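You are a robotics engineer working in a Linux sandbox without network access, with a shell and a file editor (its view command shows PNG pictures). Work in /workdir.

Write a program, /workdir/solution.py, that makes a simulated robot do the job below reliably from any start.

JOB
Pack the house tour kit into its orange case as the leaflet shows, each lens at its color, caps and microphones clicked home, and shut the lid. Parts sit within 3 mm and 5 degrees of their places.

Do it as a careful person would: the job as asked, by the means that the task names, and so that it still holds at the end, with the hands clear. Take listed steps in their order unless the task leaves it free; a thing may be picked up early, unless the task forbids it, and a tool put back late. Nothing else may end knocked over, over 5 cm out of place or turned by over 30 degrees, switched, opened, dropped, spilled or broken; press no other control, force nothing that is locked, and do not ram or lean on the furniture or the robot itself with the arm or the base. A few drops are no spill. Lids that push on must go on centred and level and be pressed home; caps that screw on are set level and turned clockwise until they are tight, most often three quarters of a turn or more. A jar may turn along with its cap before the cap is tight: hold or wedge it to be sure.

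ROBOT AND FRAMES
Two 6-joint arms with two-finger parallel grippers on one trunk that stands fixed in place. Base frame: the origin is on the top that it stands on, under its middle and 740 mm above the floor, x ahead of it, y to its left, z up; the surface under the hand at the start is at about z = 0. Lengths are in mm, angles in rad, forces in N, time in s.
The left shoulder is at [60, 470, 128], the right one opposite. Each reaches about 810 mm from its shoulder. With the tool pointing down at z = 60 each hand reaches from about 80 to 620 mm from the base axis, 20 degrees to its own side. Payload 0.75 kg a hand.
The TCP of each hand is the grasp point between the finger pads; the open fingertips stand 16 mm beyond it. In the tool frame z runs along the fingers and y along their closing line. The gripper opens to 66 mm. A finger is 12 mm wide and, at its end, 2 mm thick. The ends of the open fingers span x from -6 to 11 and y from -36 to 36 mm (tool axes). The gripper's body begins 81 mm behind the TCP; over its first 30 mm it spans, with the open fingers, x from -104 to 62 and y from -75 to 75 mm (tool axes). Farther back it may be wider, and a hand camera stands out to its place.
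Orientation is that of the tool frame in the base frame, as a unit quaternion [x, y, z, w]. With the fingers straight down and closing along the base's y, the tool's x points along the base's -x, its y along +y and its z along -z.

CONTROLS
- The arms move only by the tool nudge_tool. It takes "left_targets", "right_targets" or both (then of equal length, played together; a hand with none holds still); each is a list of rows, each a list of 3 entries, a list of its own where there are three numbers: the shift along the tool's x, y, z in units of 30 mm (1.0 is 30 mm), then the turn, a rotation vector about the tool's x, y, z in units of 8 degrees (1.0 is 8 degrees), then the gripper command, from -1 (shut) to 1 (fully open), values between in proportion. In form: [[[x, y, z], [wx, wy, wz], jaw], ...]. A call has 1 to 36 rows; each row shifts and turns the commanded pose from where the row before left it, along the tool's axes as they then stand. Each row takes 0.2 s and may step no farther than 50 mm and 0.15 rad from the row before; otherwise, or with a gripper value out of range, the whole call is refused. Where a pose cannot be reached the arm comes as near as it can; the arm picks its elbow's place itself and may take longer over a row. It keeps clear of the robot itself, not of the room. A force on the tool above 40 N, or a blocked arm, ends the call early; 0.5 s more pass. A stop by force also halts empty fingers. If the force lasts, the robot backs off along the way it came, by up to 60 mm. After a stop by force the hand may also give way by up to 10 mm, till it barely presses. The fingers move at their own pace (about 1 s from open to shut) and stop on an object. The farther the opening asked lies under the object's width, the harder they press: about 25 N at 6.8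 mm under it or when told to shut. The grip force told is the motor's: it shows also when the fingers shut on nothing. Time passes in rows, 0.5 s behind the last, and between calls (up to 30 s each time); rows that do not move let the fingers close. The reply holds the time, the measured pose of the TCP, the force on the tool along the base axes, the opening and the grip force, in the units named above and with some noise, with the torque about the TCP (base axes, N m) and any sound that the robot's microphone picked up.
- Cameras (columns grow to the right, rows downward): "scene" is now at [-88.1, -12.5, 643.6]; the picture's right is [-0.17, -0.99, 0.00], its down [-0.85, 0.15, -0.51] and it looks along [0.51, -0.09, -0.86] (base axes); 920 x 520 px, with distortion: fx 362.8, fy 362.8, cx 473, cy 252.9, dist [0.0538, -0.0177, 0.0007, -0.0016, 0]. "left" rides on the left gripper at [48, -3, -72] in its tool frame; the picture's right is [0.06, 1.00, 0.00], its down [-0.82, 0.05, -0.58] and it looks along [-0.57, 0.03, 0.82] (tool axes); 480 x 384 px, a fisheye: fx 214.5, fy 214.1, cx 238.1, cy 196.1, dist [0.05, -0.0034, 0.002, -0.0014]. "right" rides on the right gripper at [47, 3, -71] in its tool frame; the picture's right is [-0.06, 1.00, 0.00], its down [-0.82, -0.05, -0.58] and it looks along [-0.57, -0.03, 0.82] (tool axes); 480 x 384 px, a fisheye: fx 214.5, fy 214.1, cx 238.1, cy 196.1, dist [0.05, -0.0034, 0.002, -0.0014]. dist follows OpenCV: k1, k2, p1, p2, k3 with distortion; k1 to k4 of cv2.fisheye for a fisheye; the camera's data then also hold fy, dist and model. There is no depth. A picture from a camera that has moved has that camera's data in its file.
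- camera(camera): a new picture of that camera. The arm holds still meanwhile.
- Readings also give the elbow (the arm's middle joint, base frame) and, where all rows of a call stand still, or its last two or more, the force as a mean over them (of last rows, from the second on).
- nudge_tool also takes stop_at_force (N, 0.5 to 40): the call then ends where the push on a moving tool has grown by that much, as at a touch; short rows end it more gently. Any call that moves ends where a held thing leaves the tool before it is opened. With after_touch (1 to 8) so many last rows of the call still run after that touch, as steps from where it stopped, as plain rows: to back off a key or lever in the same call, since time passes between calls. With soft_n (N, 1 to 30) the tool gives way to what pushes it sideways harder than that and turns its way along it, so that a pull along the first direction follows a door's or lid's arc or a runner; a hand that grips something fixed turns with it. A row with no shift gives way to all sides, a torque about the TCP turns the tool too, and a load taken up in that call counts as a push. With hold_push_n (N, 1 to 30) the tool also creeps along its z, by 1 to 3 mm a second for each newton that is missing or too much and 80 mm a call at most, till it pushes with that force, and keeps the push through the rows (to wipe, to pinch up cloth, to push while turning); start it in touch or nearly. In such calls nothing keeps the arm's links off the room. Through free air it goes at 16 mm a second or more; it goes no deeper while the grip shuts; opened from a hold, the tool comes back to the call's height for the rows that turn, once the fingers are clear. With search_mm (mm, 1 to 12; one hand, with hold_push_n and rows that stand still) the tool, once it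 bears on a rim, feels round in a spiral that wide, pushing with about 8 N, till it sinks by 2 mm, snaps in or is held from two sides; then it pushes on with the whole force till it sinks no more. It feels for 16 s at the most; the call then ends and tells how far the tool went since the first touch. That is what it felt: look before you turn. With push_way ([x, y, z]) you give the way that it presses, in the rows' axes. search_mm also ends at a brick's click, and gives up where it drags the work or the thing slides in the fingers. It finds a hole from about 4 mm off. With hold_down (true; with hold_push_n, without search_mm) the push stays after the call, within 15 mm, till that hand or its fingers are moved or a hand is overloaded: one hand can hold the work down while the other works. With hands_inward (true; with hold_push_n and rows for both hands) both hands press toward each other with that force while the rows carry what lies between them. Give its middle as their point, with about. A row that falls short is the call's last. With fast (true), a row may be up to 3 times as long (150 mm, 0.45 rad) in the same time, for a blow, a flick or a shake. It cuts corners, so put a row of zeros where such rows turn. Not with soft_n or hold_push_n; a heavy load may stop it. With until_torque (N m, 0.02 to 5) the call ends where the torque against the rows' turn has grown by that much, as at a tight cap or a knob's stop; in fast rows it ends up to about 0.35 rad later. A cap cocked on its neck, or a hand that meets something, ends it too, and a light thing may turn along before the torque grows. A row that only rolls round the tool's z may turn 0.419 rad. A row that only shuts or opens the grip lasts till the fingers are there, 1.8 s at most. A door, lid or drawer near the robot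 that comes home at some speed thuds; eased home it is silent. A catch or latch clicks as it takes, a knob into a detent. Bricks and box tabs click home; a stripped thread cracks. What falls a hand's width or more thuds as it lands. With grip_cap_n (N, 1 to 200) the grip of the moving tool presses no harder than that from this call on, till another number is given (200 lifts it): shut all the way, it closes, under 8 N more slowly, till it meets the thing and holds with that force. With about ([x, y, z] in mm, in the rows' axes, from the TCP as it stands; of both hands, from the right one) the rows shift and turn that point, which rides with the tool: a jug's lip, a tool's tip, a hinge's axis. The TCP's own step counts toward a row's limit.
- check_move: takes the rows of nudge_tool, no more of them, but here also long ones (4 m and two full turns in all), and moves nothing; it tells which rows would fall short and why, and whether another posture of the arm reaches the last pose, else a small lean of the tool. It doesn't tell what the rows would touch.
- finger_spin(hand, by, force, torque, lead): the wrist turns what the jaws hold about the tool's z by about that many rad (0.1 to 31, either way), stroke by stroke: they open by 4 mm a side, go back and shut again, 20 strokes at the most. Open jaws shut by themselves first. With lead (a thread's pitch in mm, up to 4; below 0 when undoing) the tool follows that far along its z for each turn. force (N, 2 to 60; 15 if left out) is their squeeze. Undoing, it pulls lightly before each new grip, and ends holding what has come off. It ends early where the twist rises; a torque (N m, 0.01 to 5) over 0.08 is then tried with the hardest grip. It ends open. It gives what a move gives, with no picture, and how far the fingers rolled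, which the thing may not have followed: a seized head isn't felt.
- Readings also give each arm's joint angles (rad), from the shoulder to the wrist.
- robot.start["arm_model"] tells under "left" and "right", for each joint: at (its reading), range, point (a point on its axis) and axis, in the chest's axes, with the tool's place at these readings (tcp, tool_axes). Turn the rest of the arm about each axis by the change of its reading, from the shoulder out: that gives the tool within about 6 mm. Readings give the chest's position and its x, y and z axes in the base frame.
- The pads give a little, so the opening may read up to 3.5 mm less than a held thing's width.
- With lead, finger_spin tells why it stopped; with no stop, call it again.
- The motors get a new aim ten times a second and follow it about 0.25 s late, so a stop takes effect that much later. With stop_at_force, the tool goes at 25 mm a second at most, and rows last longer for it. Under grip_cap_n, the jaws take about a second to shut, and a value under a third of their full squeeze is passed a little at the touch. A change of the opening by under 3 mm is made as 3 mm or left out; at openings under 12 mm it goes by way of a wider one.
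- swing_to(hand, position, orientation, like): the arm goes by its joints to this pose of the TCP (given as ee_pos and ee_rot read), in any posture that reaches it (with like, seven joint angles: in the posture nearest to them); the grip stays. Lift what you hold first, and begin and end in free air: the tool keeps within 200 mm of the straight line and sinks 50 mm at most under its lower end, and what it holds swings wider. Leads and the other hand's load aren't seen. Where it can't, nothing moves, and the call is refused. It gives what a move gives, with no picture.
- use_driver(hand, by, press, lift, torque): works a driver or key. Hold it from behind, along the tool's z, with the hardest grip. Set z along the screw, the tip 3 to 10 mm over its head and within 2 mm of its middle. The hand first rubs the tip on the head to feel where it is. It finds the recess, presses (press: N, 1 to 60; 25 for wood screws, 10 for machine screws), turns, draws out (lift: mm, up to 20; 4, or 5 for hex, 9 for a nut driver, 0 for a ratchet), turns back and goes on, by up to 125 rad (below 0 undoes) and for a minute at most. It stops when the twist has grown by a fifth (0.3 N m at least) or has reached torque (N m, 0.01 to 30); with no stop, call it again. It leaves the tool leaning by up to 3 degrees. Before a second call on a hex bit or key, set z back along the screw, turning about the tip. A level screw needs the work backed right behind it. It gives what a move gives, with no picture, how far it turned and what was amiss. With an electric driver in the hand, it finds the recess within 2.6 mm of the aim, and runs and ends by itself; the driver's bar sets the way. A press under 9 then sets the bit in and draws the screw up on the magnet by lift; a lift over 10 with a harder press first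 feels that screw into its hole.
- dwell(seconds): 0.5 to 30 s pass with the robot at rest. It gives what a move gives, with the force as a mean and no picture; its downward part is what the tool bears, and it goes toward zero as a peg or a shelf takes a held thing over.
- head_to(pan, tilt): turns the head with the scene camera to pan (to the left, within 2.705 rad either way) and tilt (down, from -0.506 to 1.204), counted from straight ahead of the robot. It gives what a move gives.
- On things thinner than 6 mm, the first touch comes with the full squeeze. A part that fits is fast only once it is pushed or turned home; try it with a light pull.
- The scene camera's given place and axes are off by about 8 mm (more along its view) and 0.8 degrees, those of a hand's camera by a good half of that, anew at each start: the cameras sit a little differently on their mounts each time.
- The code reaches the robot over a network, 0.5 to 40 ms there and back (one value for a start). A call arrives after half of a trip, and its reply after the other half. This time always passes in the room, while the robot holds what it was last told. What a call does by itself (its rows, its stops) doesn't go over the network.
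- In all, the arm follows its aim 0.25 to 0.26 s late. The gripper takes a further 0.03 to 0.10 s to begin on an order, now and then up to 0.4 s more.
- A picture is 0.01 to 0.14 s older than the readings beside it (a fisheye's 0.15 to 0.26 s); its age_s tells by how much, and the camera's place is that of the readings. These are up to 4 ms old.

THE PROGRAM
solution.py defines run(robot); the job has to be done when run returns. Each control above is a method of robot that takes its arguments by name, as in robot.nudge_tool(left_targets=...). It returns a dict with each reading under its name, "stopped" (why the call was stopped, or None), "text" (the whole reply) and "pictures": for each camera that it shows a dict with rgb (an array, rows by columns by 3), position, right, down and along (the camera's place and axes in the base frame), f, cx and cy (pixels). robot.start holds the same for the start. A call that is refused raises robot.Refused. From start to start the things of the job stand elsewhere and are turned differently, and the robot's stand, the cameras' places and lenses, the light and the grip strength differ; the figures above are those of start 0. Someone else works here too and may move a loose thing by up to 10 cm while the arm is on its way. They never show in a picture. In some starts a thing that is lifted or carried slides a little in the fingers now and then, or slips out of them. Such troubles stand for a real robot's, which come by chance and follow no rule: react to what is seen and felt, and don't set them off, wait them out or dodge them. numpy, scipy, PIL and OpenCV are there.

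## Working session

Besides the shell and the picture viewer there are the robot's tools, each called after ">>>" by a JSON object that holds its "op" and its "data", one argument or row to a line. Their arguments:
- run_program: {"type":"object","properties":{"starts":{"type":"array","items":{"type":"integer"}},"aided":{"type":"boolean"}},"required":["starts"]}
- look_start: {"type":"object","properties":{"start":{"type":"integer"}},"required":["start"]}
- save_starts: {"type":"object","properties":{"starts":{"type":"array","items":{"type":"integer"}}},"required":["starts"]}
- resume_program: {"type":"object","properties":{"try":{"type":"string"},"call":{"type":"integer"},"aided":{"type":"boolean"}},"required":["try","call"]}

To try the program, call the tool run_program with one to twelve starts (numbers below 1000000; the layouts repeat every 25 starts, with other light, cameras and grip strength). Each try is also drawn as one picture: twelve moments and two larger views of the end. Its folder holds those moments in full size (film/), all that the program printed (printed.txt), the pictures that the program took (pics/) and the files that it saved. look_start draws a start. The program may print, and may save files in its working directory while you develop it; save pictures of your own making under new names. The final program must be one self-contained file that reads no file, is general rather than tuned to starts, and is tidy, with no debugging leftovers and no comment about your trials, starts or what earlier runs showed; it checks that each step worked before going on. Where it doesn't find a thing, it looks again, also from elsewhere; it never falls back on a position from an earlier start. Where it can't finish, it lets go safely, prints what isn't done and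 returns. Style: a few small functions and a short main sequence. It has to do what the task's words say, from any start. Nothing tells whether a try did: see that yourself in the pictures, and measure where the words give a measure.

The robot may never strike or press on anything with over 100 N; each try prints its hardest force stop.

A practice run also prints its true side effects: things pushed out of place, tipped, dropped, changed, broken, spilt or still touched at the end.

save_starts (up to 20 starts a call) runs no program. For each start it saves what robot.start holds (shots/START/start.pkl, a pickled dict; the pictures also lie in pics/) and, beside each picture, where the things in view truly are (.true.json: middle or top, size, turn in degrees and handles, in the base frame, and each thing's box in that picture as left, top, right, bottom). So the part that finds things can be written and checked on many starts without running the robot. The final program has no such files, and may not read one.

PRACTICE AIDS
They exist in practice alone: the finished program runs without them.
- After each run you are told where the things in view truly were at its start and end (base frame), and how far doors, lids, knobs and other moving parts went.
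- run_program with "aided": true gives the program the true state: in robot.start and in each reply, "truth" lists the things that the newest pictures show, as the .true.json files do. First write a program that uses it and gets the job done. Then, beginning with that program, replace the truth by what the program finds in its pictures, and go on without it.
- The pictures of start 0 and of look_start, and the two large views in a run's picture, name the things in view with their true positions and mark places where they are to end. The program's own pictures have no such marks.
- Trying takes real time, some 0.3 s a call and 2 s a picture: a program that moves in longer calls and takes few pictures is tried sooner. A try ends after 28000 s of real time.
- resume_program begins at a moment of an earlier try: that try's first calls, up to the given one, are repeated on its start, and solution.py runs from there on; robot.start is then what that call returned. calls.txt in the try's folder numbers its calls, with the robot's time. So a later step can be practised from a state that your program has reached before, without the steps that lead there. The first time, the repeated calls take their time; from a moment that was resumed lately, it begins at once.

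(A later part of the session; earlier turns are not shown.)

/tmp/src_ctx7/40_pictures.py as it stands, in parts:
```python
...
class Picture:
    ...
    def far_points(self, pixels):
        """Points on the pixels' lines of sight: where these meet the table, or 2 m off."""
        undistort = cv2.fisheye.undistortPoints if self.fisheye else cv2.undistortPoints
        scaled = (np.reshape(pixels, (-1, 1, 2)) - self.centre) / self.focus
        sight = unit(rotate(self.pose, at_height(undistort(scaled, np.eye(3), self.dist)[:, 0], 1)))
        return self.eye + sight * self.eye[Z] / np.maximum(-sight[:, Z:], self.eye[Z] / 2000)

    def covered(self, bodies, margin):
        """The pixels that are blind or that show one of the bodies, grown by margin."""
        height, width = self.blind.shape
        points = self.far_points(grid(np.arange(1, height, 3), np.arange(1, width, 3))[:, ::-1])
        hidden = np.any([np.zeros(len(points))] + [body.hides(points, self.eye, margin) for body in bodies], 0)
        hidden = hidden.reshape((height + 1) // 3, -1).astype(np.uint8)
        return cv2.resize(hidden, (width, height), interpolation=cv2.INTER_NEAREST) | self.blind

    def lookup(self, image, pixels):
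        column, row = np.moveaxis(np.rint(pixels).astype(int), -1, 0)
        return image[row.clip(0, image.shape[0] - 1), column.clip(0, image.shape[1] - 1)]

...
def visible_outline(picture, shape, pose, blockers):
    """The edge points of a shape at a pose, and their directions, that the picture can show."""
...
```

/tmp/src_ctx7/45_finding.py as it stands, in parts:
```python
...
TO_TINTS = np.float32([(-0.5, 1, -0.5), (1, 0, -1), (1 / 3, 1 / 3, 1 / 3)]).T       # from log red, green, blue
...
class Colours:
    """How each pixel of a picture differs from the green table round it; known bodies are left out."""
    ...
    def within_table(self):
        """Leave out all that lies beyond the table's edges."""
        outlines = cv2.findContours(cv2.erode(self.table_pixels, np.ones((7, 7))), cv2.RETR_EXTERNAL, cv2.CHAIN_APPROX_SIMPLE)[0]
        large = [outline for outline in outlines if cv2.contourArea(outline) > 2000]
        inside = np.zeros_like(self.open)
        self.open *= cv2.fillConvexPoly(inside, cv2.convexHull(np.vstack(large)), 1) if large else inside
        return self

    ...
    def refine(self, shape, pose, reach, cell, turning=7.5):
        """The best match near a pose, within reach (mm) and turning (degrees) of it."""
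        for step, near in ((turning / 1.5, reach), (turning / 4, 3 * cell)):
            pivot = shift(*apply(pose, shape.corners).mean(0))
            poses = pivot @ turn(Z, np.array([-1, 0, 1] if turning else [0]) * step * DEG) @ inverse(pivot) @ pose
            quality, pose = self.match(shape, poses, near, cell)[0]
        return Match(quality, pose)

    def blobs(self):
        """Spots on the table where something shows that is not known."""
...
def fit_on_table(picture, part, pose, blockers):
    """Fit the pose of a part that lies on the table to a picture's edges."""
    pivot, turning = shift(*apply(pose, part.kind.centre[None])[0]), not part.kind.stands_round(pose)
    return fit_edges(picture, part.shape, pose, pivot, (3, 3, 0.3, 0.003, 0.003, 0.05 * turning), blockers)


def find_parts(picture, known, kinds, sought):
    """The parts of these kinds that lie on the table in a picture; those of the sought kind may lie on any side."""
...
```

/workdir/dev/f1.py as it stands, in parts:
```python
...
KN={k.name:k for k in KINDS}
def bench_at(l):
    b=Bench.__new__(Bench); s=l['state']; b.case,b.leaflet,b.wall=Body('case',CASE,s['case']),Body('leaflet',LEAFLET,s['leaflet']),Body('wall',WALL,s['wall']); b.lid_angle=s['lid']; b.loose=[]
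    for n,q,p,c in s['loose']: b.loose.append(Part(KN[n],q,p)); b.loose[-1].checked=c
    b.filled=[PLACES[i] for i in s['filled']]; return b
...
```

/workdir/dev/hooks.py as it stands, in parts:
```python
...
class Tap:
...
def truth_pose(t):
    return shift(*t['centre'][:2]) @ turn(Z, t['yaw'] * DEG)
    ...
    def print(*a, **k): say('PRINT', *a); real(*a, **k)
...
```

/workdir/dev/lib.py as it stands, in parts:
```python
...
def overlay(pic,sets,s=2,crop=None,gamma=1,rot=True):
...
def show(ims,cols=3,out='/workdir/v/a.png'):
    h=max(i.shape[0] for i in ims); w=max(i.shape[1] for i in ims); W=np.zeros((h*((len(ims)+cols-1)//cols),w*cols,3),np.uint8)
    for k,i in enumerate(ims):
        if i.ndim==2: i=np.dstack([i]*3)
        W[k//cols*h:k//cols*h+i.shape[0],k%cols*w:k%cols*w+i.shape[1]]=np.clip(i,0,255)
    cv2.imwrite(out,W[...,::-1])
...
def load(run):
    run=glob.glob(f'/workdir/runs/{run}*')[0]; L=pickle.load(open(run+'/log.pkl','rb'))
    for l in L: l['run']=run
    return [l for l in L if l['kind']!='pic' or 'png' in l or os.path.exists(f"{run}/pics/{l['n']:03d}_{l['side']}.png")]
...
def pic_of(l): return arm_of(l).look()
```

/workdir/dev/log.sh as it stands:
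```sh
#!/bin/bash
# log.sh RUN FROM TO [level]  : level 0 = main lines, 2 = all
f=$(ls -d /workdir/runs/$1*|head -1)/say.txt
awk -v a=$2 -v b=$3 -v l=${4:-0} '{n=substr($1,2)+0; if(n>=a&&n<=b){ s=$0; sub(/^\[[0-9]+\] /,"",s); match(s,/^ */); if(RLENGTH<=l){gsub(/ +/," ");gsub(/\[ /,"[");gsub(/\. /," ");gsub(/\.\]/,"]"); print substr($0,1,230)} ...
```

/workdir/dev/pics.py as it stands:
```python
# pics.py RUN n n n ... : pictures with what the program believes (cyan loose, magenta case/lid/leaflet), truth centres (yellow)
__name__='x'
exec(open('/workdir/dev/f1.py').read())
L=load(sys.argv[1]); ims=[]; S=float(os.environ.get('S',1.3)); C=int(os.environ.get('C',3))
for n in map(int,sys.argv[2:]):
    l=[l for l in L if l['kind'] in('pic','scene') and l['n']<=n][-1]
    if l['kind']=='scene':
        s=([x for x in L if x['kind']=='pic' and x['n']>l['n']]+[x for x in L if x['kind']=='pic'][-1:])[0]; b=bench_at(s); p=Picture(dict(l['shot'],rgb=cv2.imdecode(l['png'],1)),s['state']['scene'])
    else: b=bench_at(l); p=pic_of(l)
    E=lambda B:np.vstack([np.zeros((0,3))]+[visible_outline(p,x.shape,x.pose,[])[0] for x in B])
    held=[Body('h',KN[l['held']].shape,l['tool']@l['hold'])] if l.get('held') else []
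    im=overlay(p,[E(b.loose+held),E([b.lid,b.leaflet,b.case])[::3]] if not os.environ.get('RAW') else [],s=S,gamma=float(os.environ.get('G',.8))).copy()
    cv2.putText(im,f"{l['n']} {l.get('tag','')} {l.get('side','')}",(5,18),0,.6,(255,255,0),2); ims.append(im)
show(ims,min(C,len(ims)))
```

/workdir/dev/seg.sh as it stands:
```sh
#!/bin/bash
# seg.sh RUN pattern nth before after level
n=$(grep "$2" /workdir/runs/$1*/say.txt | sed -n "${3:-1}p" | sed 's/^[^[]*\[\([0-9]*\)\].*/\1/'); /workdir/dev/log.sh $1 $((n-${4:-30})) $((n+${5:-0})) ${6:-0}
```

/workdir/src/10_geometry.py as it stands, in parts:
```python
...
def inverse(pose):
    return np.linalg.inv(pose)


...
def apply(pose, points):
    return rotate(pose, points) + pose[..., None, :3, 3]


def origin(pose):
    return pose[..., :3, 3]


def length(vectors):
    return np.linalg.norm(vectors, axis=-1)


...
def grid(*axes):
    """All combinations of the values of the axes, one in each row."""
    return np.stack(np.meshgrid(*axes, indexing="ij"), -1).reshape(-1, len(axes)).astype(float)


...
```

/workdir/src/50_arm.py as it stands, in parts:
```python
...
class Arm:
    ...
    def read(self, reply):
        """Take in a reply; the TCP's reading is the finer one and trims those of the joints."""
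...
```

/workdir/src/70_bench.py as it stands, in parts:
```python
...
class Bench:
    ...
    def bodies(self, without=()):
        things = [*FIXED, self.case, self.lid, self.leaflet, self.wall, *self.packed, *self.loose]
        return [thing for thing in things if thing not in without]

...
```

View /workdir/v/a.png

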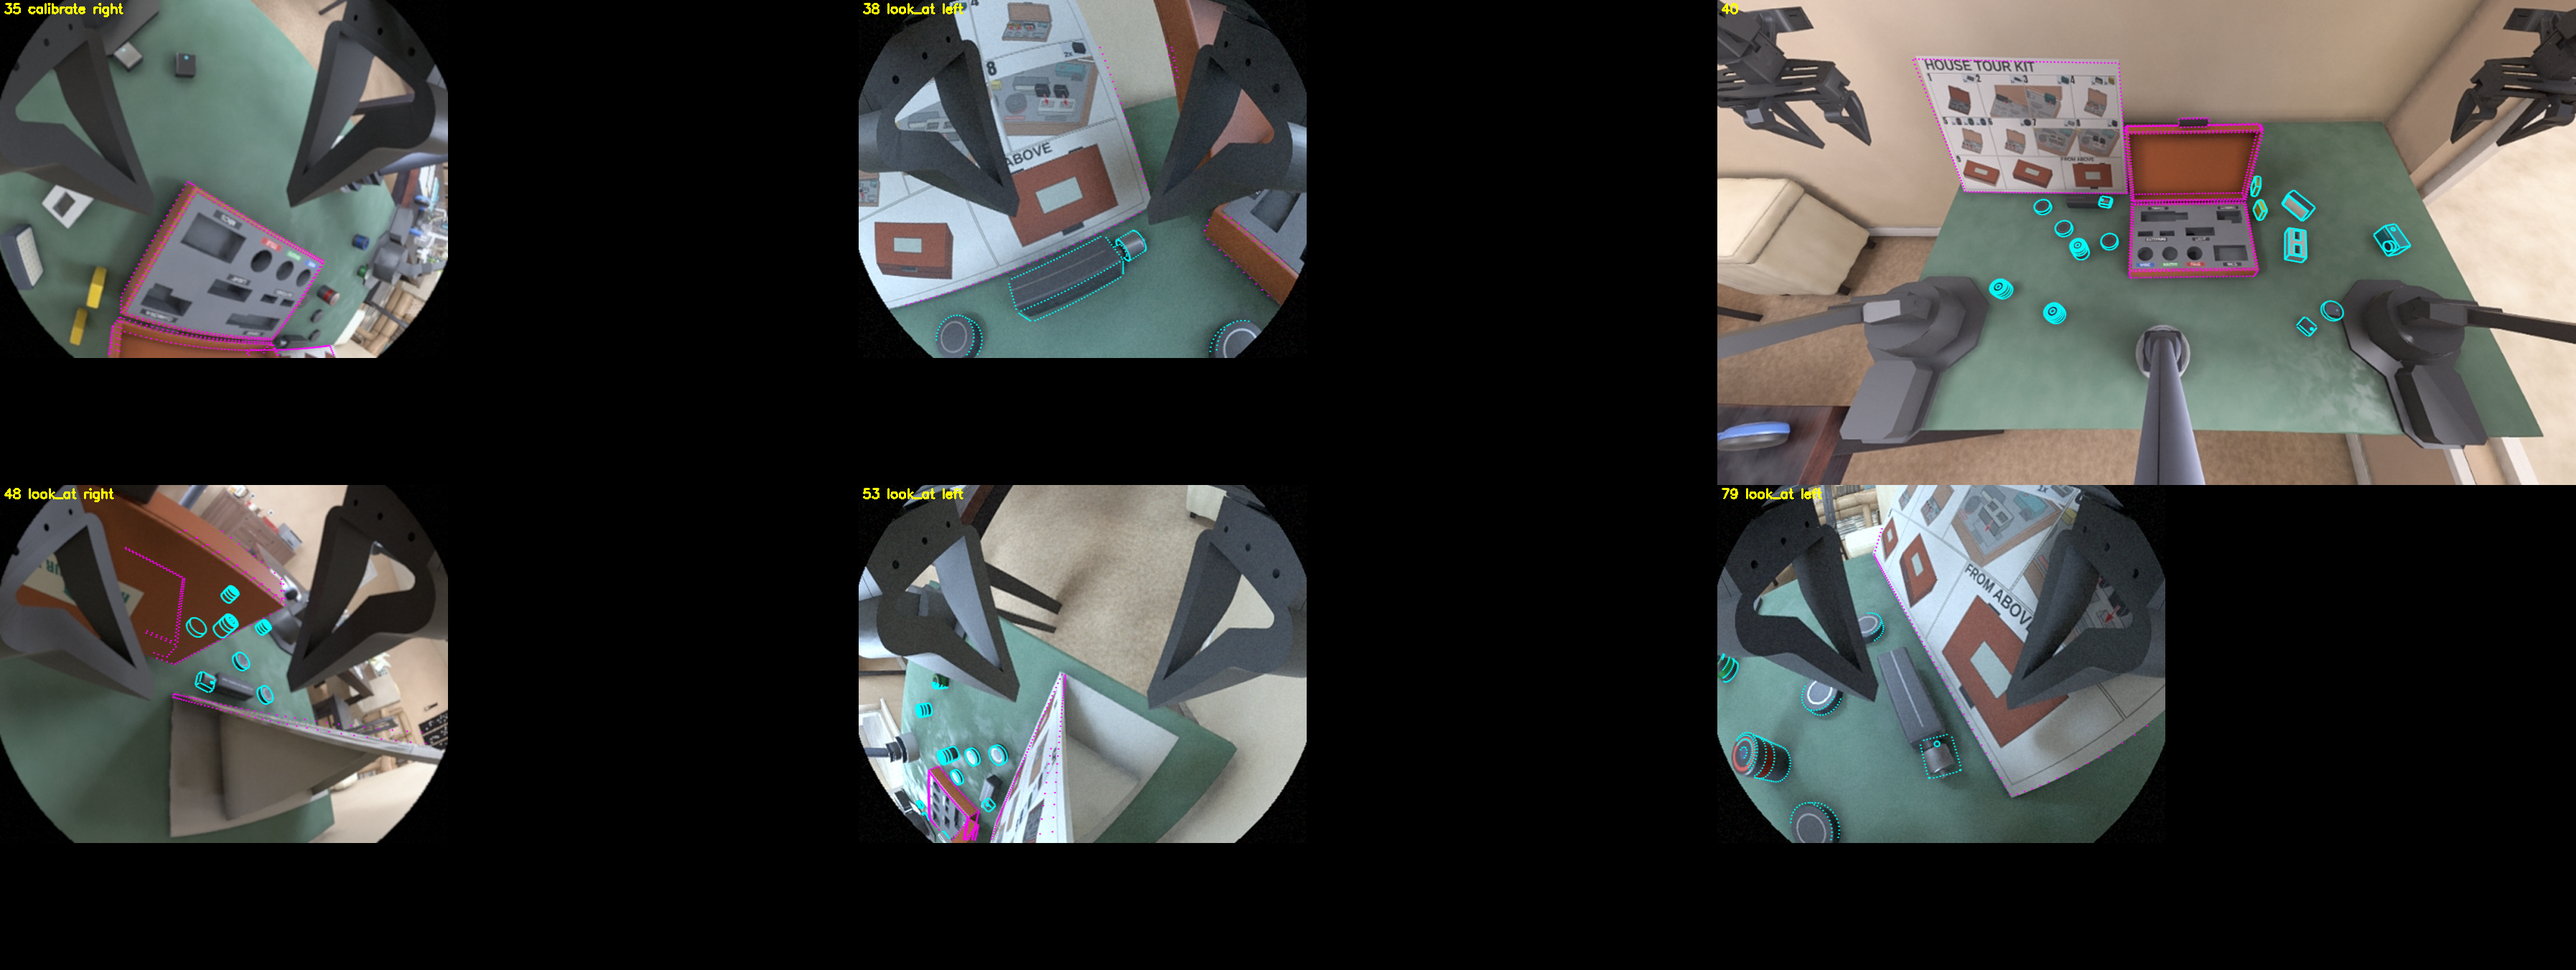

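```bash
cd /workdir && dev/log.sh 025_start125 495 545 0 | cut -c1-130 | head -24; cat > dev/fp.py <<'EOF'
# fp.py RUN n kind : replay of find_parts on a picture, with the nearest loose sighting removed
__name__='x'
exec(open('/workdir/dev/f1.py').read())
L=load(sys.argv[1]); ims=[]
for n in sys.argv[3:]:
    l=[l for l in L if l['kind']=='pic' and l['n']<=int(n)][-1]; b=bench_at(l); p=pic_of(l); k=KN[sys.argv[2]]
    aim=apply(l['tool'],np.array([(25,0,100.)]))[0]; s=min([q for q in b.loose if q.kind is k] or b.loose,key=lambda q:length(q.centre-aim)); b.loose.remove(s)
    c=Colours(p,b.bodies(),5).within_table(); print(l['n'],s.name,s.centre,'blobs',np.array(c.blobs()).tolist()); q,T=c.refine(s.shape,s.pose,20,1.5); print(' own',q,fit_on_table(p,s,T,b.bodies())[1],origin(T))
    print(' found',[(x.name,round(float(x.quality),2),x.centre) for x in find_parts(p,b.bodies(),list(dict.fromkeys(pl.kind for pl in b.empty)),k)])
    ims+=[overlay(p,[visible_outline(p,s.shape,s.pose,[])[0]],s=1.2),cv2.resize(np.dstack([length(c.excess)*600*c.open,length(c.excess)*600*c.open,length(c.excess)*600+80*(1-c.open)]),None,fx=1.2,fy=1.2)[::-1,::-1]]
show(ims,4 if len(ims)>2 else 2)
EOF
python3 dev/fp.py 025_start125 tripod 38; cp v/a.png v/b.png; python3 dev/fp.py 025_start125 cap 498 524; python3 -c "
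import cv2,numpy as np
a,b=cv2.imread('v/a.png'),cv2.imread('v/b.png'); b=np.pad(b,((0,0),(0,a.shape[1]-b.shape[1]),(0,0))); cv2.imwrite('v/a.png',cv2.resize(np.vstack([a,b]),None,fx=.75,fy=.75,interpolation=cv2.INTER_AREA))"
```

```text
[495] stock 4 [('cap', 0.93, 'E 5 -4 0 y0')]
[497] stock 4 []
[500] search [420 -150 12] 7.0 True
[500] stock 4 []
[503] search [420 30 12] 6.4 True
[503] stock 4 []
[503] search [510 210 12] 6.3 False
[503] search [510 330 12] 6.3 False
[505] search [510 450 12] 6.3 True
[505] stock 4 [('charger', 0.61, 'E!lens cap 119 190 7 y-1')]
[508] search [510 60 12] 5.7 True
[508] stock 5 []
[511] search [480 150 12] 4.2 True
[511] stock 5 [('cap', 0.82, 'E 9 -9 0 y0')]
[512] REACH right hand out of reach, approached as far as the arm can: row 2 (row 2: the arm is stretched; short by 11.0 mm and 0.
[512] PRINT Setback: the right arm fell short.
[514] REACH right hand out of reach, approached as far as the arm can: row 7 (row 7: joint 3 at its end (1 is at the shoulder); sh
[514] PRINT Setback: the right arm fell short.
[519] stock 5 []
[521] stock 5 [('cap', 0.94, 'E 5 -4 0 y0')]
[523] stock 5 []
[526] search [420 -150 12] 7.0 True
[526] stock 5 []
[529] search [420 30 12] 6.4 True
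38 tripod [368.31 186.41  13.9 ] blobs [[372.0, 140.0, 12.0]]
 own 0.3486023 0.8014814814857467 [368.76 197.26   0.  ]
 found [('microphone', 0.61, array([372.1 , 144.34,   6.95]))]
497 cap [355.81 302.53   6.  ] blobs []
 own 0.0 0.30966952264454567 [383.61 322.31   0.  ]
 found []
523 cap [355.81 302.53   6.  ] blobs []
 own 0.0 0.33698296837480685 [382.48 324.11   0.  ]
 found []
```

View /workdir/v/a.png

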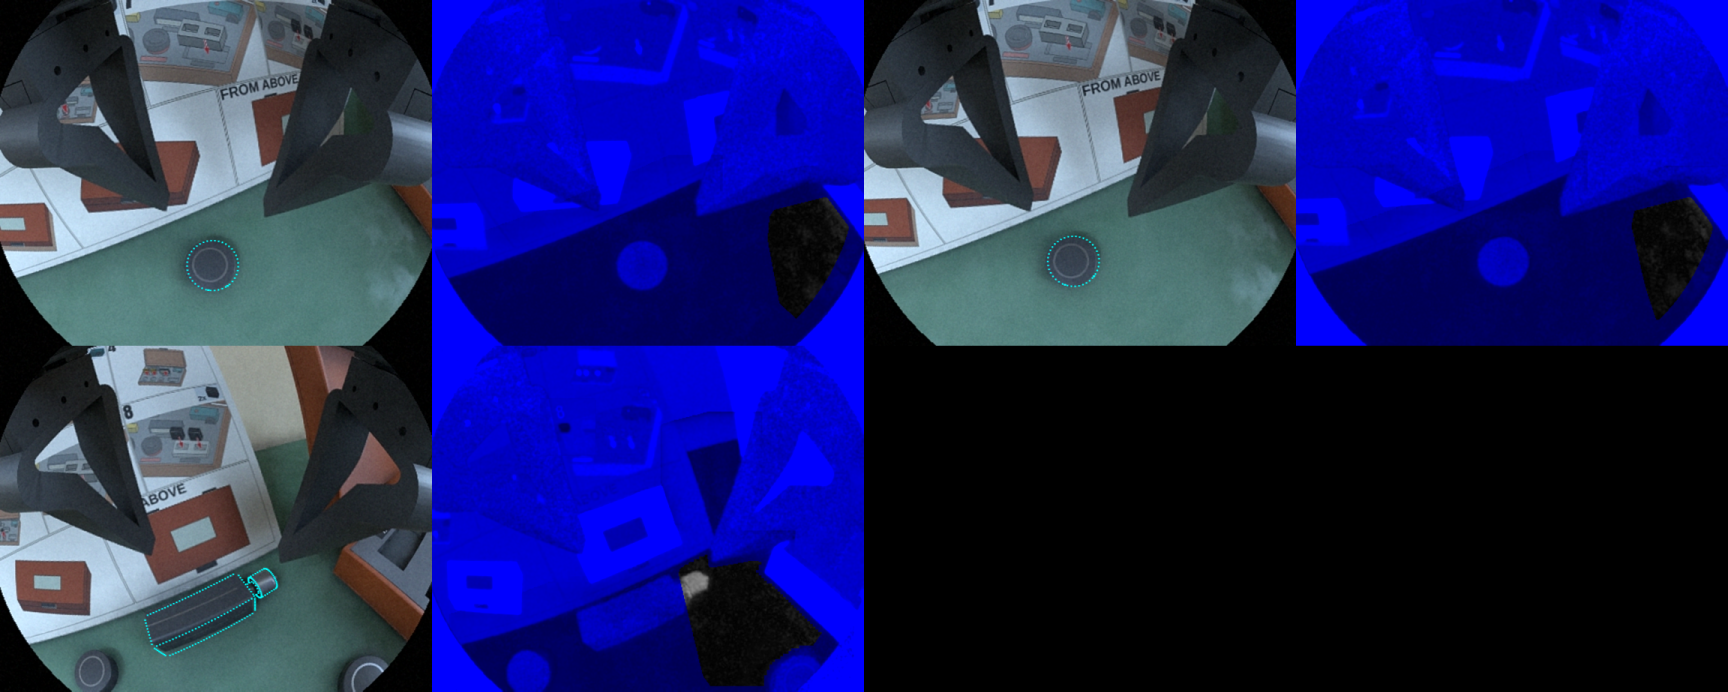

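```bash
cd /workdir && cat > dev/t1.py <<'EOF'
__name__='x'
exec(open('/workdir/dev/f1.py').read())
out=[]
for run in sorted(glob.glob('/workdir/runs/02[25]*')):
    L=[l for l in load(os.path.basename(run)) if l['kind']=='pic' and l['tag'] in('look_at','examine')]; s=os.path.basename(run)[-3:]
    for side in('left','right'):
        R=[]
        for l in [l for l in L if l['side']==side][::2][:14]:
            b=bench_at(l); p=pic_of(l); t=cv2.GaussianBlur(np.log(p.smooth+8)@TO_TINTS,(0,0),1.5)
            px=grid(np.arange(0,480,6),np.arange(0,384,6)); P=p.far_points(px); ok=(P[:,0]>0)&(P[:,0]<520)&(abs(P[:,1])<480)&(abs(P[:,2])<1)&(p.lookup(p.covered(b.bodies(),8),px)==0)
            if ok.sum()>200: v=p.lookup(t,px[ok]); R.append(np.r_[np.percentile(v[:,0],[10,50,90]),np.percentile(v[:,1],[10,50,90]),np.median(v[:,2])])
        if R: R=np.array(R); s+=f' | {side[0]} g {np.median(R[:,0]):.2f} {R[:,1].min():.2f}..{R[:,1].max():.2f} {np.median(R[:,2]):.2f} w {np.median(R[:,3]):.2f} {R[:,4].min():.2f}..{R[:,4].max():.2f} {np.median(R[:,5]):.2f}'
    print(s,flush=True)
EOF
OMP_NUM_THREADS=1 python3 dev/t1.py
```

```text
101 | l g 0.18 0.18..0.20 0.21 w -0.16 -0.15..-0.12 -0.12 | r g 0.18 0.19..0.19 0.20 w -0.16 -0.15..-0.13 -0.09
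102 | l g 0.17 0.18..0.19 0.20 w -0.03 -0.02..-0.01 0.00 | r g 0.17 0.17..0.20 0.23 w -0.00 -0.03..0.08 0.10
103 | l g 0.16 0.17..0.18 0.19 w -0.11 -0.10..-0.07 -0.06 | r g 0.18 0.18..0.21 0.22 w -0.15 -0.15..-0.11 -0.10
104 | l g 0.19 0.18..0.21 0.22 w -0.02 -0.03..0.04 0.04 | r g 0.18 0.19..0.20 0.21 w -0.05 -0.06..0.08 0.10
105 | l g 0.17 0.18..0.19 0.20 w -0.05 -0.04..-0.02 0.02 | r g 0.17 0.17..0.21 0.23 w -0.02 -0.11..0.07 0.08
106 | l g 0.19 0.19..0.21 0.22 w -0.14 -0.12..-0.12 -0.10 | r g 0.17 0.18..0.19 0.21 w -0.11 -0.11..-0.07 -0.06
107 | l g 0.16 0.17..0.18 0.19 w -0.10 -0.10..-0.06 -0.05 | r g 0.17 0.18..0.18 0.20 w -0.07 -0.06..-0.03 -0.03
108 | l g 0.17 0.16..0.20 0.21 w 0.04 0.05..0.06 0.07 | r g 0.17 0.18..0.19 0.20 w 0.07 0.08..0.23 0.12
110 | l g 0.17 0.13..0.20 0.21 w -0.13 -0.13..-0.01 -0.08 | r g 0.16 0.16..0.18 0.19 w -0.15 -0.14..-0.06 -0.09
111 | l g 0.17 0.17..0.19 0.20 w -0.02 -0.01..0.01 0.02 | r g 0.16 0.17..0.18 0.19 w -0.09 -0.08..-0.04 -0.04
112 | l g 0.17 0.17..0.19 0.20 w -0.19 -0.19..-0.16 -0.13 | r g 0.16 0.13..0.17 0.18 w -0.14 -0.16..-0.02 -0.06
113 | l g 0.18 0.19..0.19 0.20 w 0.06 0.07..0.10 0.12 | r g 0.19 0.19..0.23 0.24 w 0.10 0.08..0.14 0.15
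125 | l g 0.18 0.07..0.20 0.21 w -0.37 -0.36..-0.00 -0.30 | r g 0.15 0.16..0.19 0.19 w -0.14 -0.17..-0.06 -0.04
126 | l g 0.16 0.18..0.19 0.20 w -0.10 -0.10..-0.02 -0.07 | r g 0.17 0.17..0.19 0.20 w -0.02 -0.06..0.15 0.04
129 | l g 0.15 0.17..0.18 0.20 w 0.09 0.09..0.19 0.22 | r g 0.18 0.18..0.21 0.24 w 0.02 0.04..0.07 0.09
130 | l g 0.17 0.18..0.19 0.22 w -0.07 -0.07..0.10 0.09 | r g 0.18 0.17..0.22 0.24 w 0.12 0.02..0.20 0.21
133 | l g 0.16 0.17..0.18 0.19 w -0.08 -0.08..-0.07 -0.05 | r g 0.16 0.17..0.19 0.19 w -0.13 -0.12..0.10 0.03
134 | l g 0.15 0.15..0.17 0.18 w 0.01 0.01..0.05 0.06 | r g 0.19 0.20..0.22 0.22 w -0.13 -0.12..0.02 -0.06
135 | l g 0.18 0.19..0.20 0.21 w -0.02 -0.02..0.06 0.02 | r g 0.17 0.18..0.19 0.21 w -0.16 -0.15..-0.03 -0.09
139 | l g 0.17 0.19..0.19 0.20 w -0.08 -0.07..-0.03 -0.02 | r g 0.16 0.17..0.19 0.19 w -0.17 -0.14..-0.09 -0.08
140 | l g 0.15 0.16..0.17 0.18 w -0.07 -0.05..-0.04 -0.03 | r g 0.15 0.14..0.17 0.18 w -0.05 -0.06..0.01 0.03
142 | l g 0.16 0.17..0.19 0.20 w 0.00 0.04..0.08 0.12 | r g 0.16 0.17..0.21 0.23 w 0.00 0.02..0.17 0.16
144 | l g 0.17 0.18..0.21 0.21 w -0.02 -0.06..0.12 0.13 | r g 0.16 0.18..0.21 0.23 w 0.04 0.01..0.17 0.16
145 | l g 0.17 0.17..0.20 0.21 w -0.18 -0.16..-0.12 -0.13 | r g 0.15 0.16..0.18 0.18 w -0.24 -0.23..-0.19 -0.16
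```

```bash
cd /workdir && dev/log.sh 025_start126 30 330 0 | grep -v "\[\]$\|search" | cut -c1-170 | head -60
```

```text
[30] right 0.94 2.8 [1.4 0.4 -0.1 -4.6 0.8 1.9]
[32] right 0.93 4.6 [1.4 0.5 -0.3 -4.7 0.9 1.9]
[34] right 0.93 4.4 [1.4 0.4 -0.2 -4.6 0.9 1.9]
[34] leaflet [486.9 291.3 0 ]
[34] stock 0 [('tripod', 0.93, 'E -0 -0 -0 y0'), ('light', 0.94, 'E -2 -4 0 y0'), ('battery', 0.99, 'E -3 -5 0 y-1'), ('battery', 0.99, 'E -1 -4 0 y-2'), ('cap', 0.95, 'E
[37] stock 12 [('tripod', 0.9, 'E -0 -2 -0 y0')]
[37] inspected tripod 0.9 E -0 -1 -0 y0
[37] MOVE tripod left 27.6 packs 0 107.9
[40] examine 0.84 0.69 0.9 E -0 -1 -1 y0
[47] grip 27.6 27.3 [-0.1 -0.3 0.2 -0 0.1 -0.3]
[53] OFFER (0, 0) [-0.3 -0.3 4.1 -0 -0.1 -0.2] T 1.4 -0.8 z21.0 yaw 0 tilt 1
[63] IN [0.4 0.8 -17 0.1 -0.3 -0.1] T 2.4 0.1 z0.0 yaw 0 tilt 0
[63] BOTTOM -1.0 False T 2.4 0.1 z0.0 yaw 0 tilt 0
[66] SITS 0.74 [-1.6 0.8 1.7] T 2.4 0.1 z0.0 yaw 0 tilt 0
[68] stock 11 [('camera', 0.89, 'E -5 -2 0 y-1')]
[68] inspected camera 0.93 E -5 -3 0 y1
[68] MOVE camera right 58.0 packs 0 151.9
[72] examine 0.86 0.86 3.0 E -3 -3 -1 y-0
[79] grip 58.0 57.5 [0.8 0.8 0 0.1 0 -0 ]
[81] PRINT Setback: the right arm was stopped: stopped in row 6 (right hand): the held thing left the tool; the commanded pose is now the measured one.
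[86] stock 11 [('camera', 0.87, 'E -3 -5 0 y1')]
[88] stock 11 [('camera', 0.86, 'E -3 -4 0 y-2')]
[88] inspected camera 0.92 E -3 -4 0 y-2
[88] MOVE camera right 58.0 packs 15 197.2
[91] examine 0.91 0.68 2.5 E -2 -3 -1 y-0
[99] grip 58.0 57.5 [-0.1 -0.1 0.1 -0.1 0 0.2]
[106] OFFER (0, 0) [0.3 -0.1 4.6 -0.1 0.1 -0.2] T -0.3 -1.8 z31.0 yaw 0 tilt 0
[114] PRINT Setback: the right arm was stopped: stopped in row 1 (right hand): the held thing left the tool; the commanded pose is now the measured one.
[121] stock 11 [('charger', 0.95, 'E -4 -4 0 y0'), ('charger', 0.73, 'E 21 202 0 y2')]
[131] stock 12 [('microphone', 0.72, 'E!video light -14 13 -14 y-142 TILT')]
[133] stock 13 [('charger', 0.67, 'E!folded tripod 164 66 -21 y-89')]
[153] stock 13 [('light', 0.83, 'E -4 -3 0 y-2')]
[153] inspected light 0.88 E -3 -4 0 y0
[156] stock 13 [('blue lens', 0.88, 'E -0 -2 0 y0')]
[156] inspected blue lens 0.98 E -0 -2 0 y0
[159] stock 13 [('light', 0.84, 'E -4 -5 0 y0')]
[159] inspected light 0.89 E -3 -4 0 y0
[162] stock 13 [('green lens', 0.86, 'E 0 -1 0 y0')]
[162] inspected green lens 0.95 E -1 -1 0 y0
[164] stock 13 [('red lens', 0.86, 'E -1 -2 0 y0')]
[164] inspected red lens 0.96 E -1 -3 0 y0
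[167] stock 13 [('microphone', 0.84, 'E -2 -3 -0 y-1')]
[167] inspected microphone 0.96 E -2 -3 -0 y-1
[169] stock 13 [('charger', 0.93, 'E -3 -4 0 y0')]
[169] inspected charger 0.93 E -3 -4 0 y0
[171] stock 13 [('microphone', 0.92, 'E -4 -3 -0 y0')]
[171] inspected microphone 0.94 E -3 -3 -0 y0
[173] stock 13 [('cap', 0.82, 'E -4 -2 0 y0')]
[173] inspected cap 0.86 E -4 -3 0 y0
[176] stock 13 [('cap', 0.86, 'E -0 -1 0 y0')]
[176] inspected cap 0.92 E -1 -2 0 y0
[178] stock 13 [('cap', 0.86, 'E -2 -3 0 y0')]
[178] inspected cap 0.92 E -1 -2 0 y0
[181] stock 13 [('battery', 0.96, 'E -2 -3 0 y-1')]
[181] inspected battery 0.97 E -3 -3 0 y1
[183] stock 13 [('battery', 0.96, 'E -2 -4 0 y1')]
[183] inspected battery 0.99 E -2 -4 0 y1
[227] PRINT FAILED camera no camera is to be found
[228] MOVE light right 22.0 packs 15 558.7
[231] examine 0.88 0.69 2.2 E -2 -3 -1 y-1
```

```bash
cd /workdir && dev/log.sh 025_start126 104 116 3 | cut -c1-170; cat > dev/tr.py <<'EOF'
# tr.py RUN name FROM TO : truth of a thing over calls, and of the case
__name__='x'
exec(open('/workdir/dev/all.py').read())
last=None
for l in load(sys.argv[1]):
    if l['kind']=='call' and int(sys.argv[3])<=l['n']<=int(sys.argv[4]) and l['reply'].get('truth'):
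        T=l['reply']['truth']; c=[t for t in T if t['name']=='orange kit case']; s=''
        for t in T:
            if sys.argv[2] in t['name']: s+=f" | {t['centre']} z{t['foot_top_z']} yaw {t['yaw']} tilt {t['tilt']}"+(f" rel {apply(inverse(truth_pose(c[0])),np.array([t['centre']]))[0].round()} {t['yaw']-c[0]['yaw']}" if c and t is not c[0] else '')
        if s!=last and s: print(l['n'],s); last=s
EOF
python3 dev/tr.py 025_start126 'tour camera' 60 330;  S=1.2 C=2 python3 dev/pics.py 025_start126 102 104 121 131
```

```text
[104] case 0 0.94 [0.3 -0.3 -0.2]
[104] case 9 0.94 [0.3 -0.3 -0.2]
[105] home [1.3 -1.1 1.9]
[106] home [-0.1 -0.3 -0.4]
[106] OFFER (0, 0) [0.3 -0.1 4.6 -0.1 0.1 -0.2] T -0.3 -1.8 z31.0 yaw 0 tilt 0
[107] sink 2.5 [-0.1 0.2 -2.9] 1.2 
[108] sink 5.0 [-0.3 0.4 -5.1] 0.3 
[109] sink 7.5 [0.2 0.6 -6.4] 0.2 
[110] sink 10.0 [0.5 -0.7 -8.9] 1.7 
[111] sink 12.5 [0.6 -0.6 -12.1] 1.6 
[112] sink 15.0 [0.6 -0.4 -15 ] 0.6 
[113] sink 17.5 [0.7 -0.1 -16.8] 2.1 
[114] PRINT Setback: the right arm was stopped: stopped in row 1 (right hand): the held thing left the tool; the commanded pose is now the measured one.
60  | [343.0, -227.0, 21.0] z[0.0, 42.0] yaw -121.0 tilt 0 rel [199.  -3.  21.] -33.0
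78  | [343.0, -226.0, 21.0] z[0.0, 42.0] yaw -121.0 tilt 0 rel [198.  -3.  21.] -33.0
80  | [343.0, -227.0, 61.0] z[40.0, 82.0] yaw -121.0 tilt 0 rel [199.  -3.  61.] -33.0
81  | [364.0, -204.0, 21.0] z[0.0, 42.0] yaw -121.0 tilt 0 rel [177.  19.  21.] -33.0
98  | [364.0, -205.0, 21.0] z[0.0, 42.0] yaw -121.0 tilt 0 rel [178.  19.  21.] -33.0
100  | [364.0, -205.0, 60.0] z[38.0, 81.0] yaw -121.0 tilt 0 rel [178.  19.  60.] -33.0
101  | [386.0, -119.0, 85.0] z[64.0, 106.0] yaw -88.0 tilt 1 rel [93. 44. 85.] 0.0
103  | [389.0, -122.0, 74.0] z[53.0, 95.0] yaw -88.0 tilt 0 rel [96. 47. 74.] 0.0
105  | [389.0, -122.0, 65.0] z[44.0, 86.0] yaw -88.0 tilt 0 rel [96. 47. 65.] 0.0
106  | [388.0, -121.0, 63.0] z[41.0, 84.0] yaw -88.0 tilt 0 rel [95. 46. 63.] 0.0
107  | [388.0, -121.0, 60.0] z[38.0, 81.0] yaw -88.0 tilt 0 rel [95. 46. 60.] 0.0
108  | [388.0, -121.0, 58.0] z[36.0, 79.0] yaw -88.0 tilt 0 rel [95. 46. 58.] 0.0
109  | [389.0, -121.0, 56.0] z[35.0, 77.0] yaw -88.0 tilt 0 rel [95. 47. 56.] 0.0
110  | [389.0, -122.0, 53.0] z[32.0, 75.0] yaw -88.0 tilt 0 rel [96. 47. 53.] 0.0
111  | [389.0, -122.0, 50.0] z[29.0, 71.0] yaw -88.0 tilt 0 rel [96. 47. 50.] 0.0
112  | [389.0, -122.0, 47.0] z[26.0, 68.0] yaw -88.0 tilt 0 rel [96. 47. 47.] 0.0
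113  | [389.0, -122.0, 31.0] z[10.0, 52.0] yaw -88.0 tilt 0 rel [96. 47. 31.] 0.0
```

View /workdir/v/a.png

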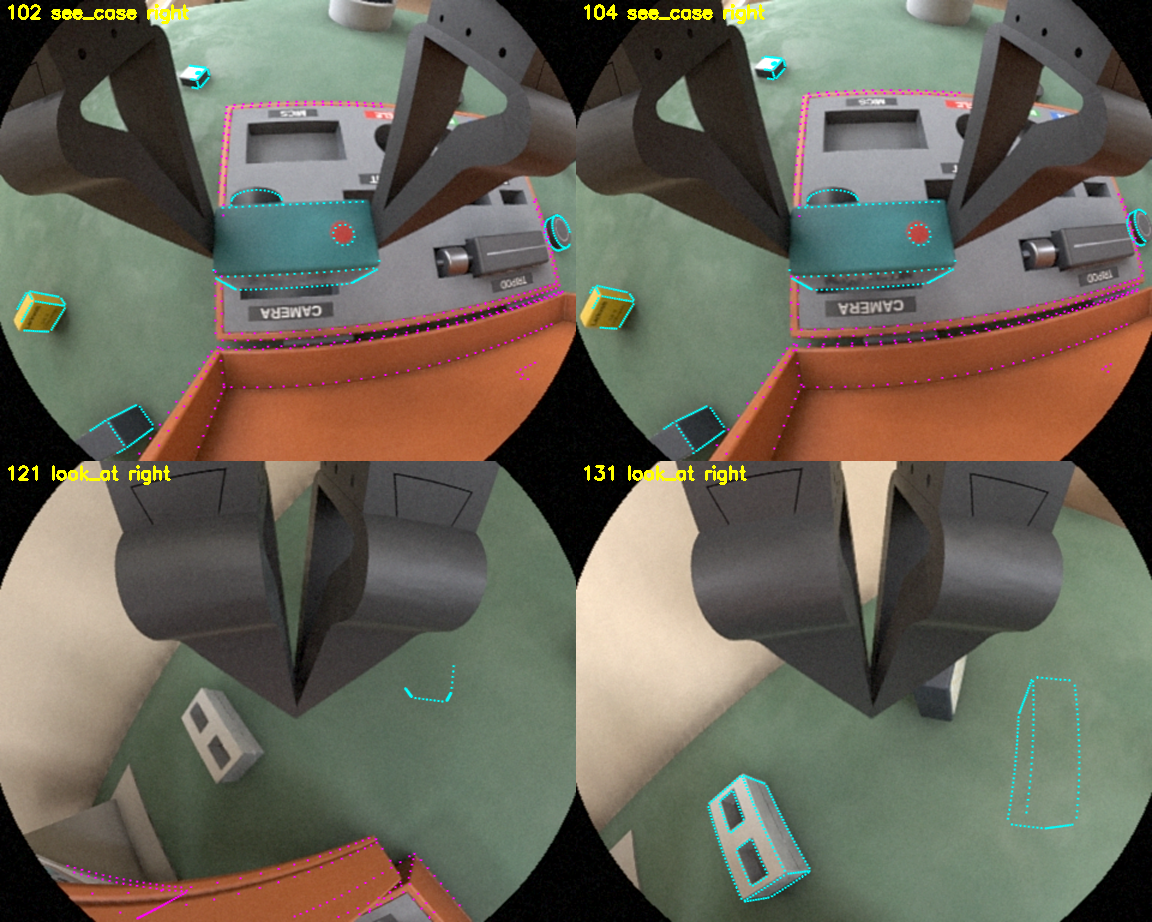

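```bash
cd /workdir && dev/seg.sh 025_start126 "held thing" 3 20 60 0 | grep -v "\[\]$\|search" | cut -c1-170 | head -40; python3 dev/tr.py 025_start126 'clip' 600 900 | cut -c1-220 | tail -22;  python3 dev/tr.py 025_start126 'orange' 0 1100 | cut -c1-220 | tail
```

```text
[227] PRINT FAILED camera no camera is to be found
[228] MOVE light right 22.0 packs 15 558.7
[231] examine 0.88 0.69 2.2 E -2 -3 -1 y-1
[244] grip 22.0 21.3 [-0.8 -1 -1.3 0.3 -0.1 0.2]
[245] PRINT Setback: the right arm was stopped: stopped in row 7 (right hand): the held thing left the tool; the commanded pose is now the measured one.
[250] stock 13 [('light', 0.94, 'E -3 -3 0 y-1')]
[252] stock 13 [('light', 0.85, 'E -3 -4 0 y-1')]
[252] inspected light 0.9 E -4 -4 0 y-1
[252] MOVE light right 22.0 packs 15 602.0
[255] examine 0.86 0.86 2.5 E -2 -4 -1 y-0
[263] grip 22.0 21.3 [0.6 -1 -2.5 0.3 -0 0.3]
[273] OFFER (0, 0) [-0.3 0.2 5.8 0.1 -0.1 -0.2] T -0.7 0.3 z30.0 yaw -1 tilt 1
[288] IN [0 -0.1 -25.2 0.1 -0.1 0 ] T -0.7 0.3 z0.0 yaw 0 tilt 0
[288] BOTTOM 0.8 False T -0.7 0.3 z0.0 yaw 0 tilt 0
[291] SITS 0.91 [0.8 -0.3 2.7] T -0.7 0.3 z0.0 yaw 0 tilt 0
[291] MOVE battery right 13.0 packs 15 658.0
[294] examine 0.98 0.92 0.8 E -2 -4 -0 y-0
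[302] grip 13.0 11.9 [0.3 -0.1 -0.4 0.1 0 -0 ]
854  | [153.0, -58.0, 16.0] z[2.0, 30.0] yaw -135.0 tilt 1 rel [  30. -249.   16.] -67.0
855  | [153.0, -59.0, 14.0] z[0.0, 28.0] yaw -135.0 tilt 1 rel [  31. -250.   14.] -67.0
856  | [154.0, -58.0, 14.0] z[0.0, 28.0] yaw -135.0 tilt 1 rel [  30. -248.   14.] -67.0
857  | [154.0, -57.0, 14.0] z[0.0, 28.0] yaw -135.0 tilt 1 rel [  29. -248.   14.] -67.0
858  | [154.0, -57.0, 14.0] z[0.0, 28.0] yaw -135.0 tilt 0 rel [  29. -248.   14.] -67.0
871  | [154.0, -58.0, 14.0] z[0.0, 28.0] yaw -135.0 tilt 0 rel [  30. -248.   14.] -67.0
873  | [154.0, -57.0, 53.0] z[39.0, 67.0] yaw -135.0 tilt 0 rel [  29. -248.   53.] -67.0
874  | [410.0, 176.0, 91.0] z[77.0, 106.0] yaw -68.0 tilt 0 rel [-91.  77.  91.] 0.0
875  | [410.0, 176.0, 91.0] z[77.0, 105.0] yaw -68.0 tilt 0 rel [-91.  77.  91.] 0.0
876  | [410.0, 175.0, 123.0] z[109.0, 138.0] yaw -68.0 tilt 0 rel [-90.  76. 123.] 0.0
877  | [270.0, 492.0, 285.0] z[269.0, 302.0] yaw 6.0 tilt 12 rel [-436.   65.  285.] 74.0
878  | [270.0, 492.0, 286.0] z[269.0, 302.0] yaw 6.0 tilt 12 rel [-436.   65.  286.] 74.0
879  | [270.0, 493.0, 286.0] z[269.0, 302.0] yaw 6.0 tilt 12 rel [-437.   66.  286.] 74.0
881  | [350.0, 301.0, 53.0] z[39.0, 67.0] yaw -44.0 tilt 0 rel [-229.   68.   53.] 24.0
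882  | [351.0, 303.0, 23.0] z[9.0, 37.0] yaw -44.0 tilt 1 rel [-231.   70.   23.] 24.0
883  | [350.0, 303.0, 21.0] z[7.0, 35.0] yaw -44.0 tilt 1 rel [-231.   69.   21.] 24.0
884  | [351.0, 303.0, 20.0] z[5.0, 34.0] yaw -44.0 tilt 1 rel [-231.   70.   20.] 24.0
885  | [350.0, 303.0, 17.0] z[3.0, 31.0] yaw -44.0 tilt 1 rel [-231.   69.   17.] 24.0
886  | [351.0, 303.0, 15.0] z[1.0, 30.0] yaw -44.0 tilt 1 rel [-231.   70.   15.] 24.0
887  | [351.0, 303.0, 14.0] z[0.0, 28.0] yaw -44.0 tilt 1 rel [-231.   70.   14.] 24.0
888  | [352.0, 302.0, 14.0] z[0.0, 28.0] yaw -44.0 tilt 1 rel [-229.   70.   14.] 24.0
889  | [352.0, 302.0, 14.0] z[0.0, 28.0] yaw -44.0 tilt 0 rel [-229.   70.   14.] 24.0
596  | [351.0, 1.0, 18.0] z[0.0, 36.0] yaw -87.0 tilt 0
597  | [353.0, 8.0, 18.0] z[0.0, 36.0] yaw -86.0 tilt 0
598  | [356.0, 17.0, 18.0] z[0.0, 36.0] yaw -84.0 tilt 0
599  | [358.0, 24.0, 18.0] z[0.0, 36.0] yaw -83.0 tilt 0
600  | [360.0, 33.0, 18.0] z[0.0, 36.0] yaw -82.0 tilt 0
602  | [360.0, 34.0, 18.0] z[0.0, 36.0] yaw -82.0 tilt 0
606  | [366.0, 43.0, 18.0] z[0.0, 36.0] yaw -75.0 tilt 0
607  | [368.0, 45.0, 18.0] z[0.0, 36.0] yaw -74.0 tilt 0
626  | [373.0, 63.0, 18.0] z[0.0, 36.0] yaw -68.0 tilt 0
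904  | [384.0, 50.0, 18.0] z[0.0, 36.0] yaw -74.0 tilt 0
```

```bash
cd /workdir && dev/log.sh 025_start126 575 660 3 | grep -v "\[\]$\|search" | cut -c1-170 | head -70; python3 dev/tr.py 025_start126 'orange' 0 600 | cut -c1-220 | tail -8
```

```text
[575] HEARD heard: snap
[575] sink 2.5 [-0.2 -0.1 -1.2] 11.6 heard: snap
[575] BOTTOM -0.6 True T 0.4 0.8 z0.0 yaw 0 tilt 1
[578] SITS 0.88 [0.4 0.3 0.7] T 0.4 0.8 z0.0 yaw 0 tilt 0
[578] SLIDE [-75 -25 0 -0 -0 29.8] right 73.0
[582] case 0 0.77 [0.7 -1.1 -0.1]
[582] case 9 0.78 [0.7 -1.1 -0.1]
[582] case 36 0.54 [-0.6 -1 0.6]
[583] home [-0.8 0.8 1.5]
[584] home [-0.3 -0.6 -0.1]
[585] sink 4.0 [-0.1 -0 -3.9] 0.3 
[586] sink 8.0 [0.7 0.4 -7.9] 0.5 
[587] sink 12.0 [0.5 0.3 -12.1] -0.2 
[588] sink 14.8 [0.4 0.5 -13.9] 0.1 
[589] sink 16.0 [0.4 0.5 -16.3] 0.0 
[591] spread 73.0 59.7 5.6
[592] slide [-1.4 -6.1 -1.1] 60.5 [-9.3 -14.2 7.9]
[593] slide [-0 -9.8 -1 ] 60.2 [-10.4 -18.5 11.8]
[594] slide [3.9 -7 -0.5] 59.9 [-10 -20 9.5]
[595] slide [5.7 -5.2 0.2] 60.5 [-9.4 -20.5 11.7]
[596] slide [8.4 -3.8 1.4] 61.8 [-5.6 -19.8 10.7]
[597] slide [9 -4.8 2.2] 62.4 [-6.8 -16.9 16 ]
[598] slide [10.3 -4.7 3.2] 63.2 [-5.9 -21.2 14.2]
[599] slide [10.6 -5.8 3.9] 63.7 [-6.4 -24.7 17.9]
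[600] slide [10.6 -5.7 4.7] 64.0 [-7.2 -25.8 20.6]
[601] PRINT Setback: the right arm was stopped: stopped in row 1 (right hand): the force on the tool passed its limit at 40 N (the readings are from after the stop); the 
[604] MOVE charger right 38.0 packs 30 1105.0
[606] PRINT Setback: the right arm was stopped: stopped in row 22 (right hand): the arm was blocked (hand on something outside); the commanded pose is now the measured on
[609] MOVE charger right 38.0 packs 30 1119.6
[612] examine 0.93 0.91 1.2 E -3 -3 -1 y-0
[613] home [-6 9.7 -5.5]
[614] home [-8.7 9.8 -4.9]
[615] home [-7.1 6.4 -11.1]
[616] home [-3.9 3.1 -5.5]
[617] home [-2.2 1.5 -3 ]
[618] home [-1.6 1.9 -2.3]
[619] home [-0.2 -1 -2 ]
[620] sink 4.5 [0.3 0.3 -2.6] -0.2 stops so far: 2, the hardest at 40 N
[621] sink 9.0 [0.2 0.5 -7.9] -1.2 stops so far: 2, the hardest at 40 N
[622] sink 13.2 [0.5 0.6 -11.3] 0.2 stops so far: 2, the hardest at 40 N
[624] grip 38.0 37.5 [-0.7 -0.4 0.5 -0 0 0.1]
[628] case 0 0.21 [0.6 -1 1 ]
[628] case 9 0.27 [6.5 -0.7 1.3]
[628] case 36 0.61 [56.1 26.8 0.4]
[630] case 0 0.76 [0.3 -0.5 -0.7]
[630] case 9 0.7 [0.7 -1.4 -0.6]
[630] case 36 0.7 [0.7 -1.4 -0.6]
[631] home [-0 0.5 1.4]
[632] home [0.9 -0.6 0.4]
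[633] home [0.5 -0.1 0.6]
[633] OFFER (0, 0) [0.3 0.4 5.6 0.2 0.1 0 ] T -10.7 -0.4 z22.0 yaw 0 tilt 0
[634] sink 2.5 [0.2 0.2 -3.1] -0.7 stops so far: 2, the hardest at 40 N
[635] sink 5.0 [-0.2 0.5 -6 ] -0.7 stops so far: 2, the hardest at 40 N
[636] sink 7.5 [-0.1 0.9 -6.2] 1.3 stops so far: 2, the hardest at 40 N
[637] sink 10.0 [0.1 1.8 -6.3] 4.1 stops so far: 2, the hardest at 40 N
[638] sink 12.5 [0 2.5 -6.5] 6.8 stops so far: 2, the hardest at 40 N
[638] MISSED [-2.3 1.4 -0.8 0.4 0.8 0.1] T -13.5 0.8 z15.0 yaw 0 tilt 1
[641] case 0 0.72 [0.5 -0.5 0 ]
[641] case 9 0.72 [0.5 -0.5 0 ]
[641] case 36 0.76 [-0 0.7 0 ]
[642] home [-0.2 0.7 1.4]
[643] home [-0.1 0.6 0.8]
[644] home [-0.6 0.3 -0.4]
[645] home [-1.4 -0.3 -0.3]
[646] home [0.2 0.1 0.3]
[646] OFFER (0, 0) [-0 0.2 5.3 0.1 -0 -0.1] T -12.0 -0.9 z22.0 yaw 0 tilt 0
[647] sink 2.5 [0.1 0.4 -3 ] 1.1 stops so far: 2, the hardest at 40 N
[648] sink 5.0 [-0.7 -0 -5.6] 1.6 stops so far: 2, the hardest at 40 N
[649] sink 7.5 [-0.4 0.6 -5.9] 4.5 stops so far: 2, the hardest at 40 N
[650] sink 10.0 [-0 1.1 -6.2] 7.0 stops so far: 2, the hardest at 40 N
593  | [340.0, -25.0, 18.0] z[0.0, 36.0] yaw -88.0 tilt 0
594  | [344.0, -17.0, 18.0] z[0.0, 36.0] yaw -88.0 tilt 0
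595  | [348.0, -8.0, 18.0] z[0.0, 36.0] yaw -88.0 tilt 0
596  | [351.0, 1.0, 18.0] z[0.0, 36.0] yaw -87.0 tilt 0
597  | [353.0, 8.0, 18.0] z[0.0, 36.0] yaw -86.0 tilt 0
598  | [356.0, 17.0, 18.0] z[0.0, 36.0] yaw -84.0 tilt 0
599  | [358.0, 24.0, 18.0] z[0.0, 36.0] yaw -83.0 tilt 0
600  | [360.0, 33.0, 18.0] z[0.0, 36.0] yaw -82.0 tilt 0
```

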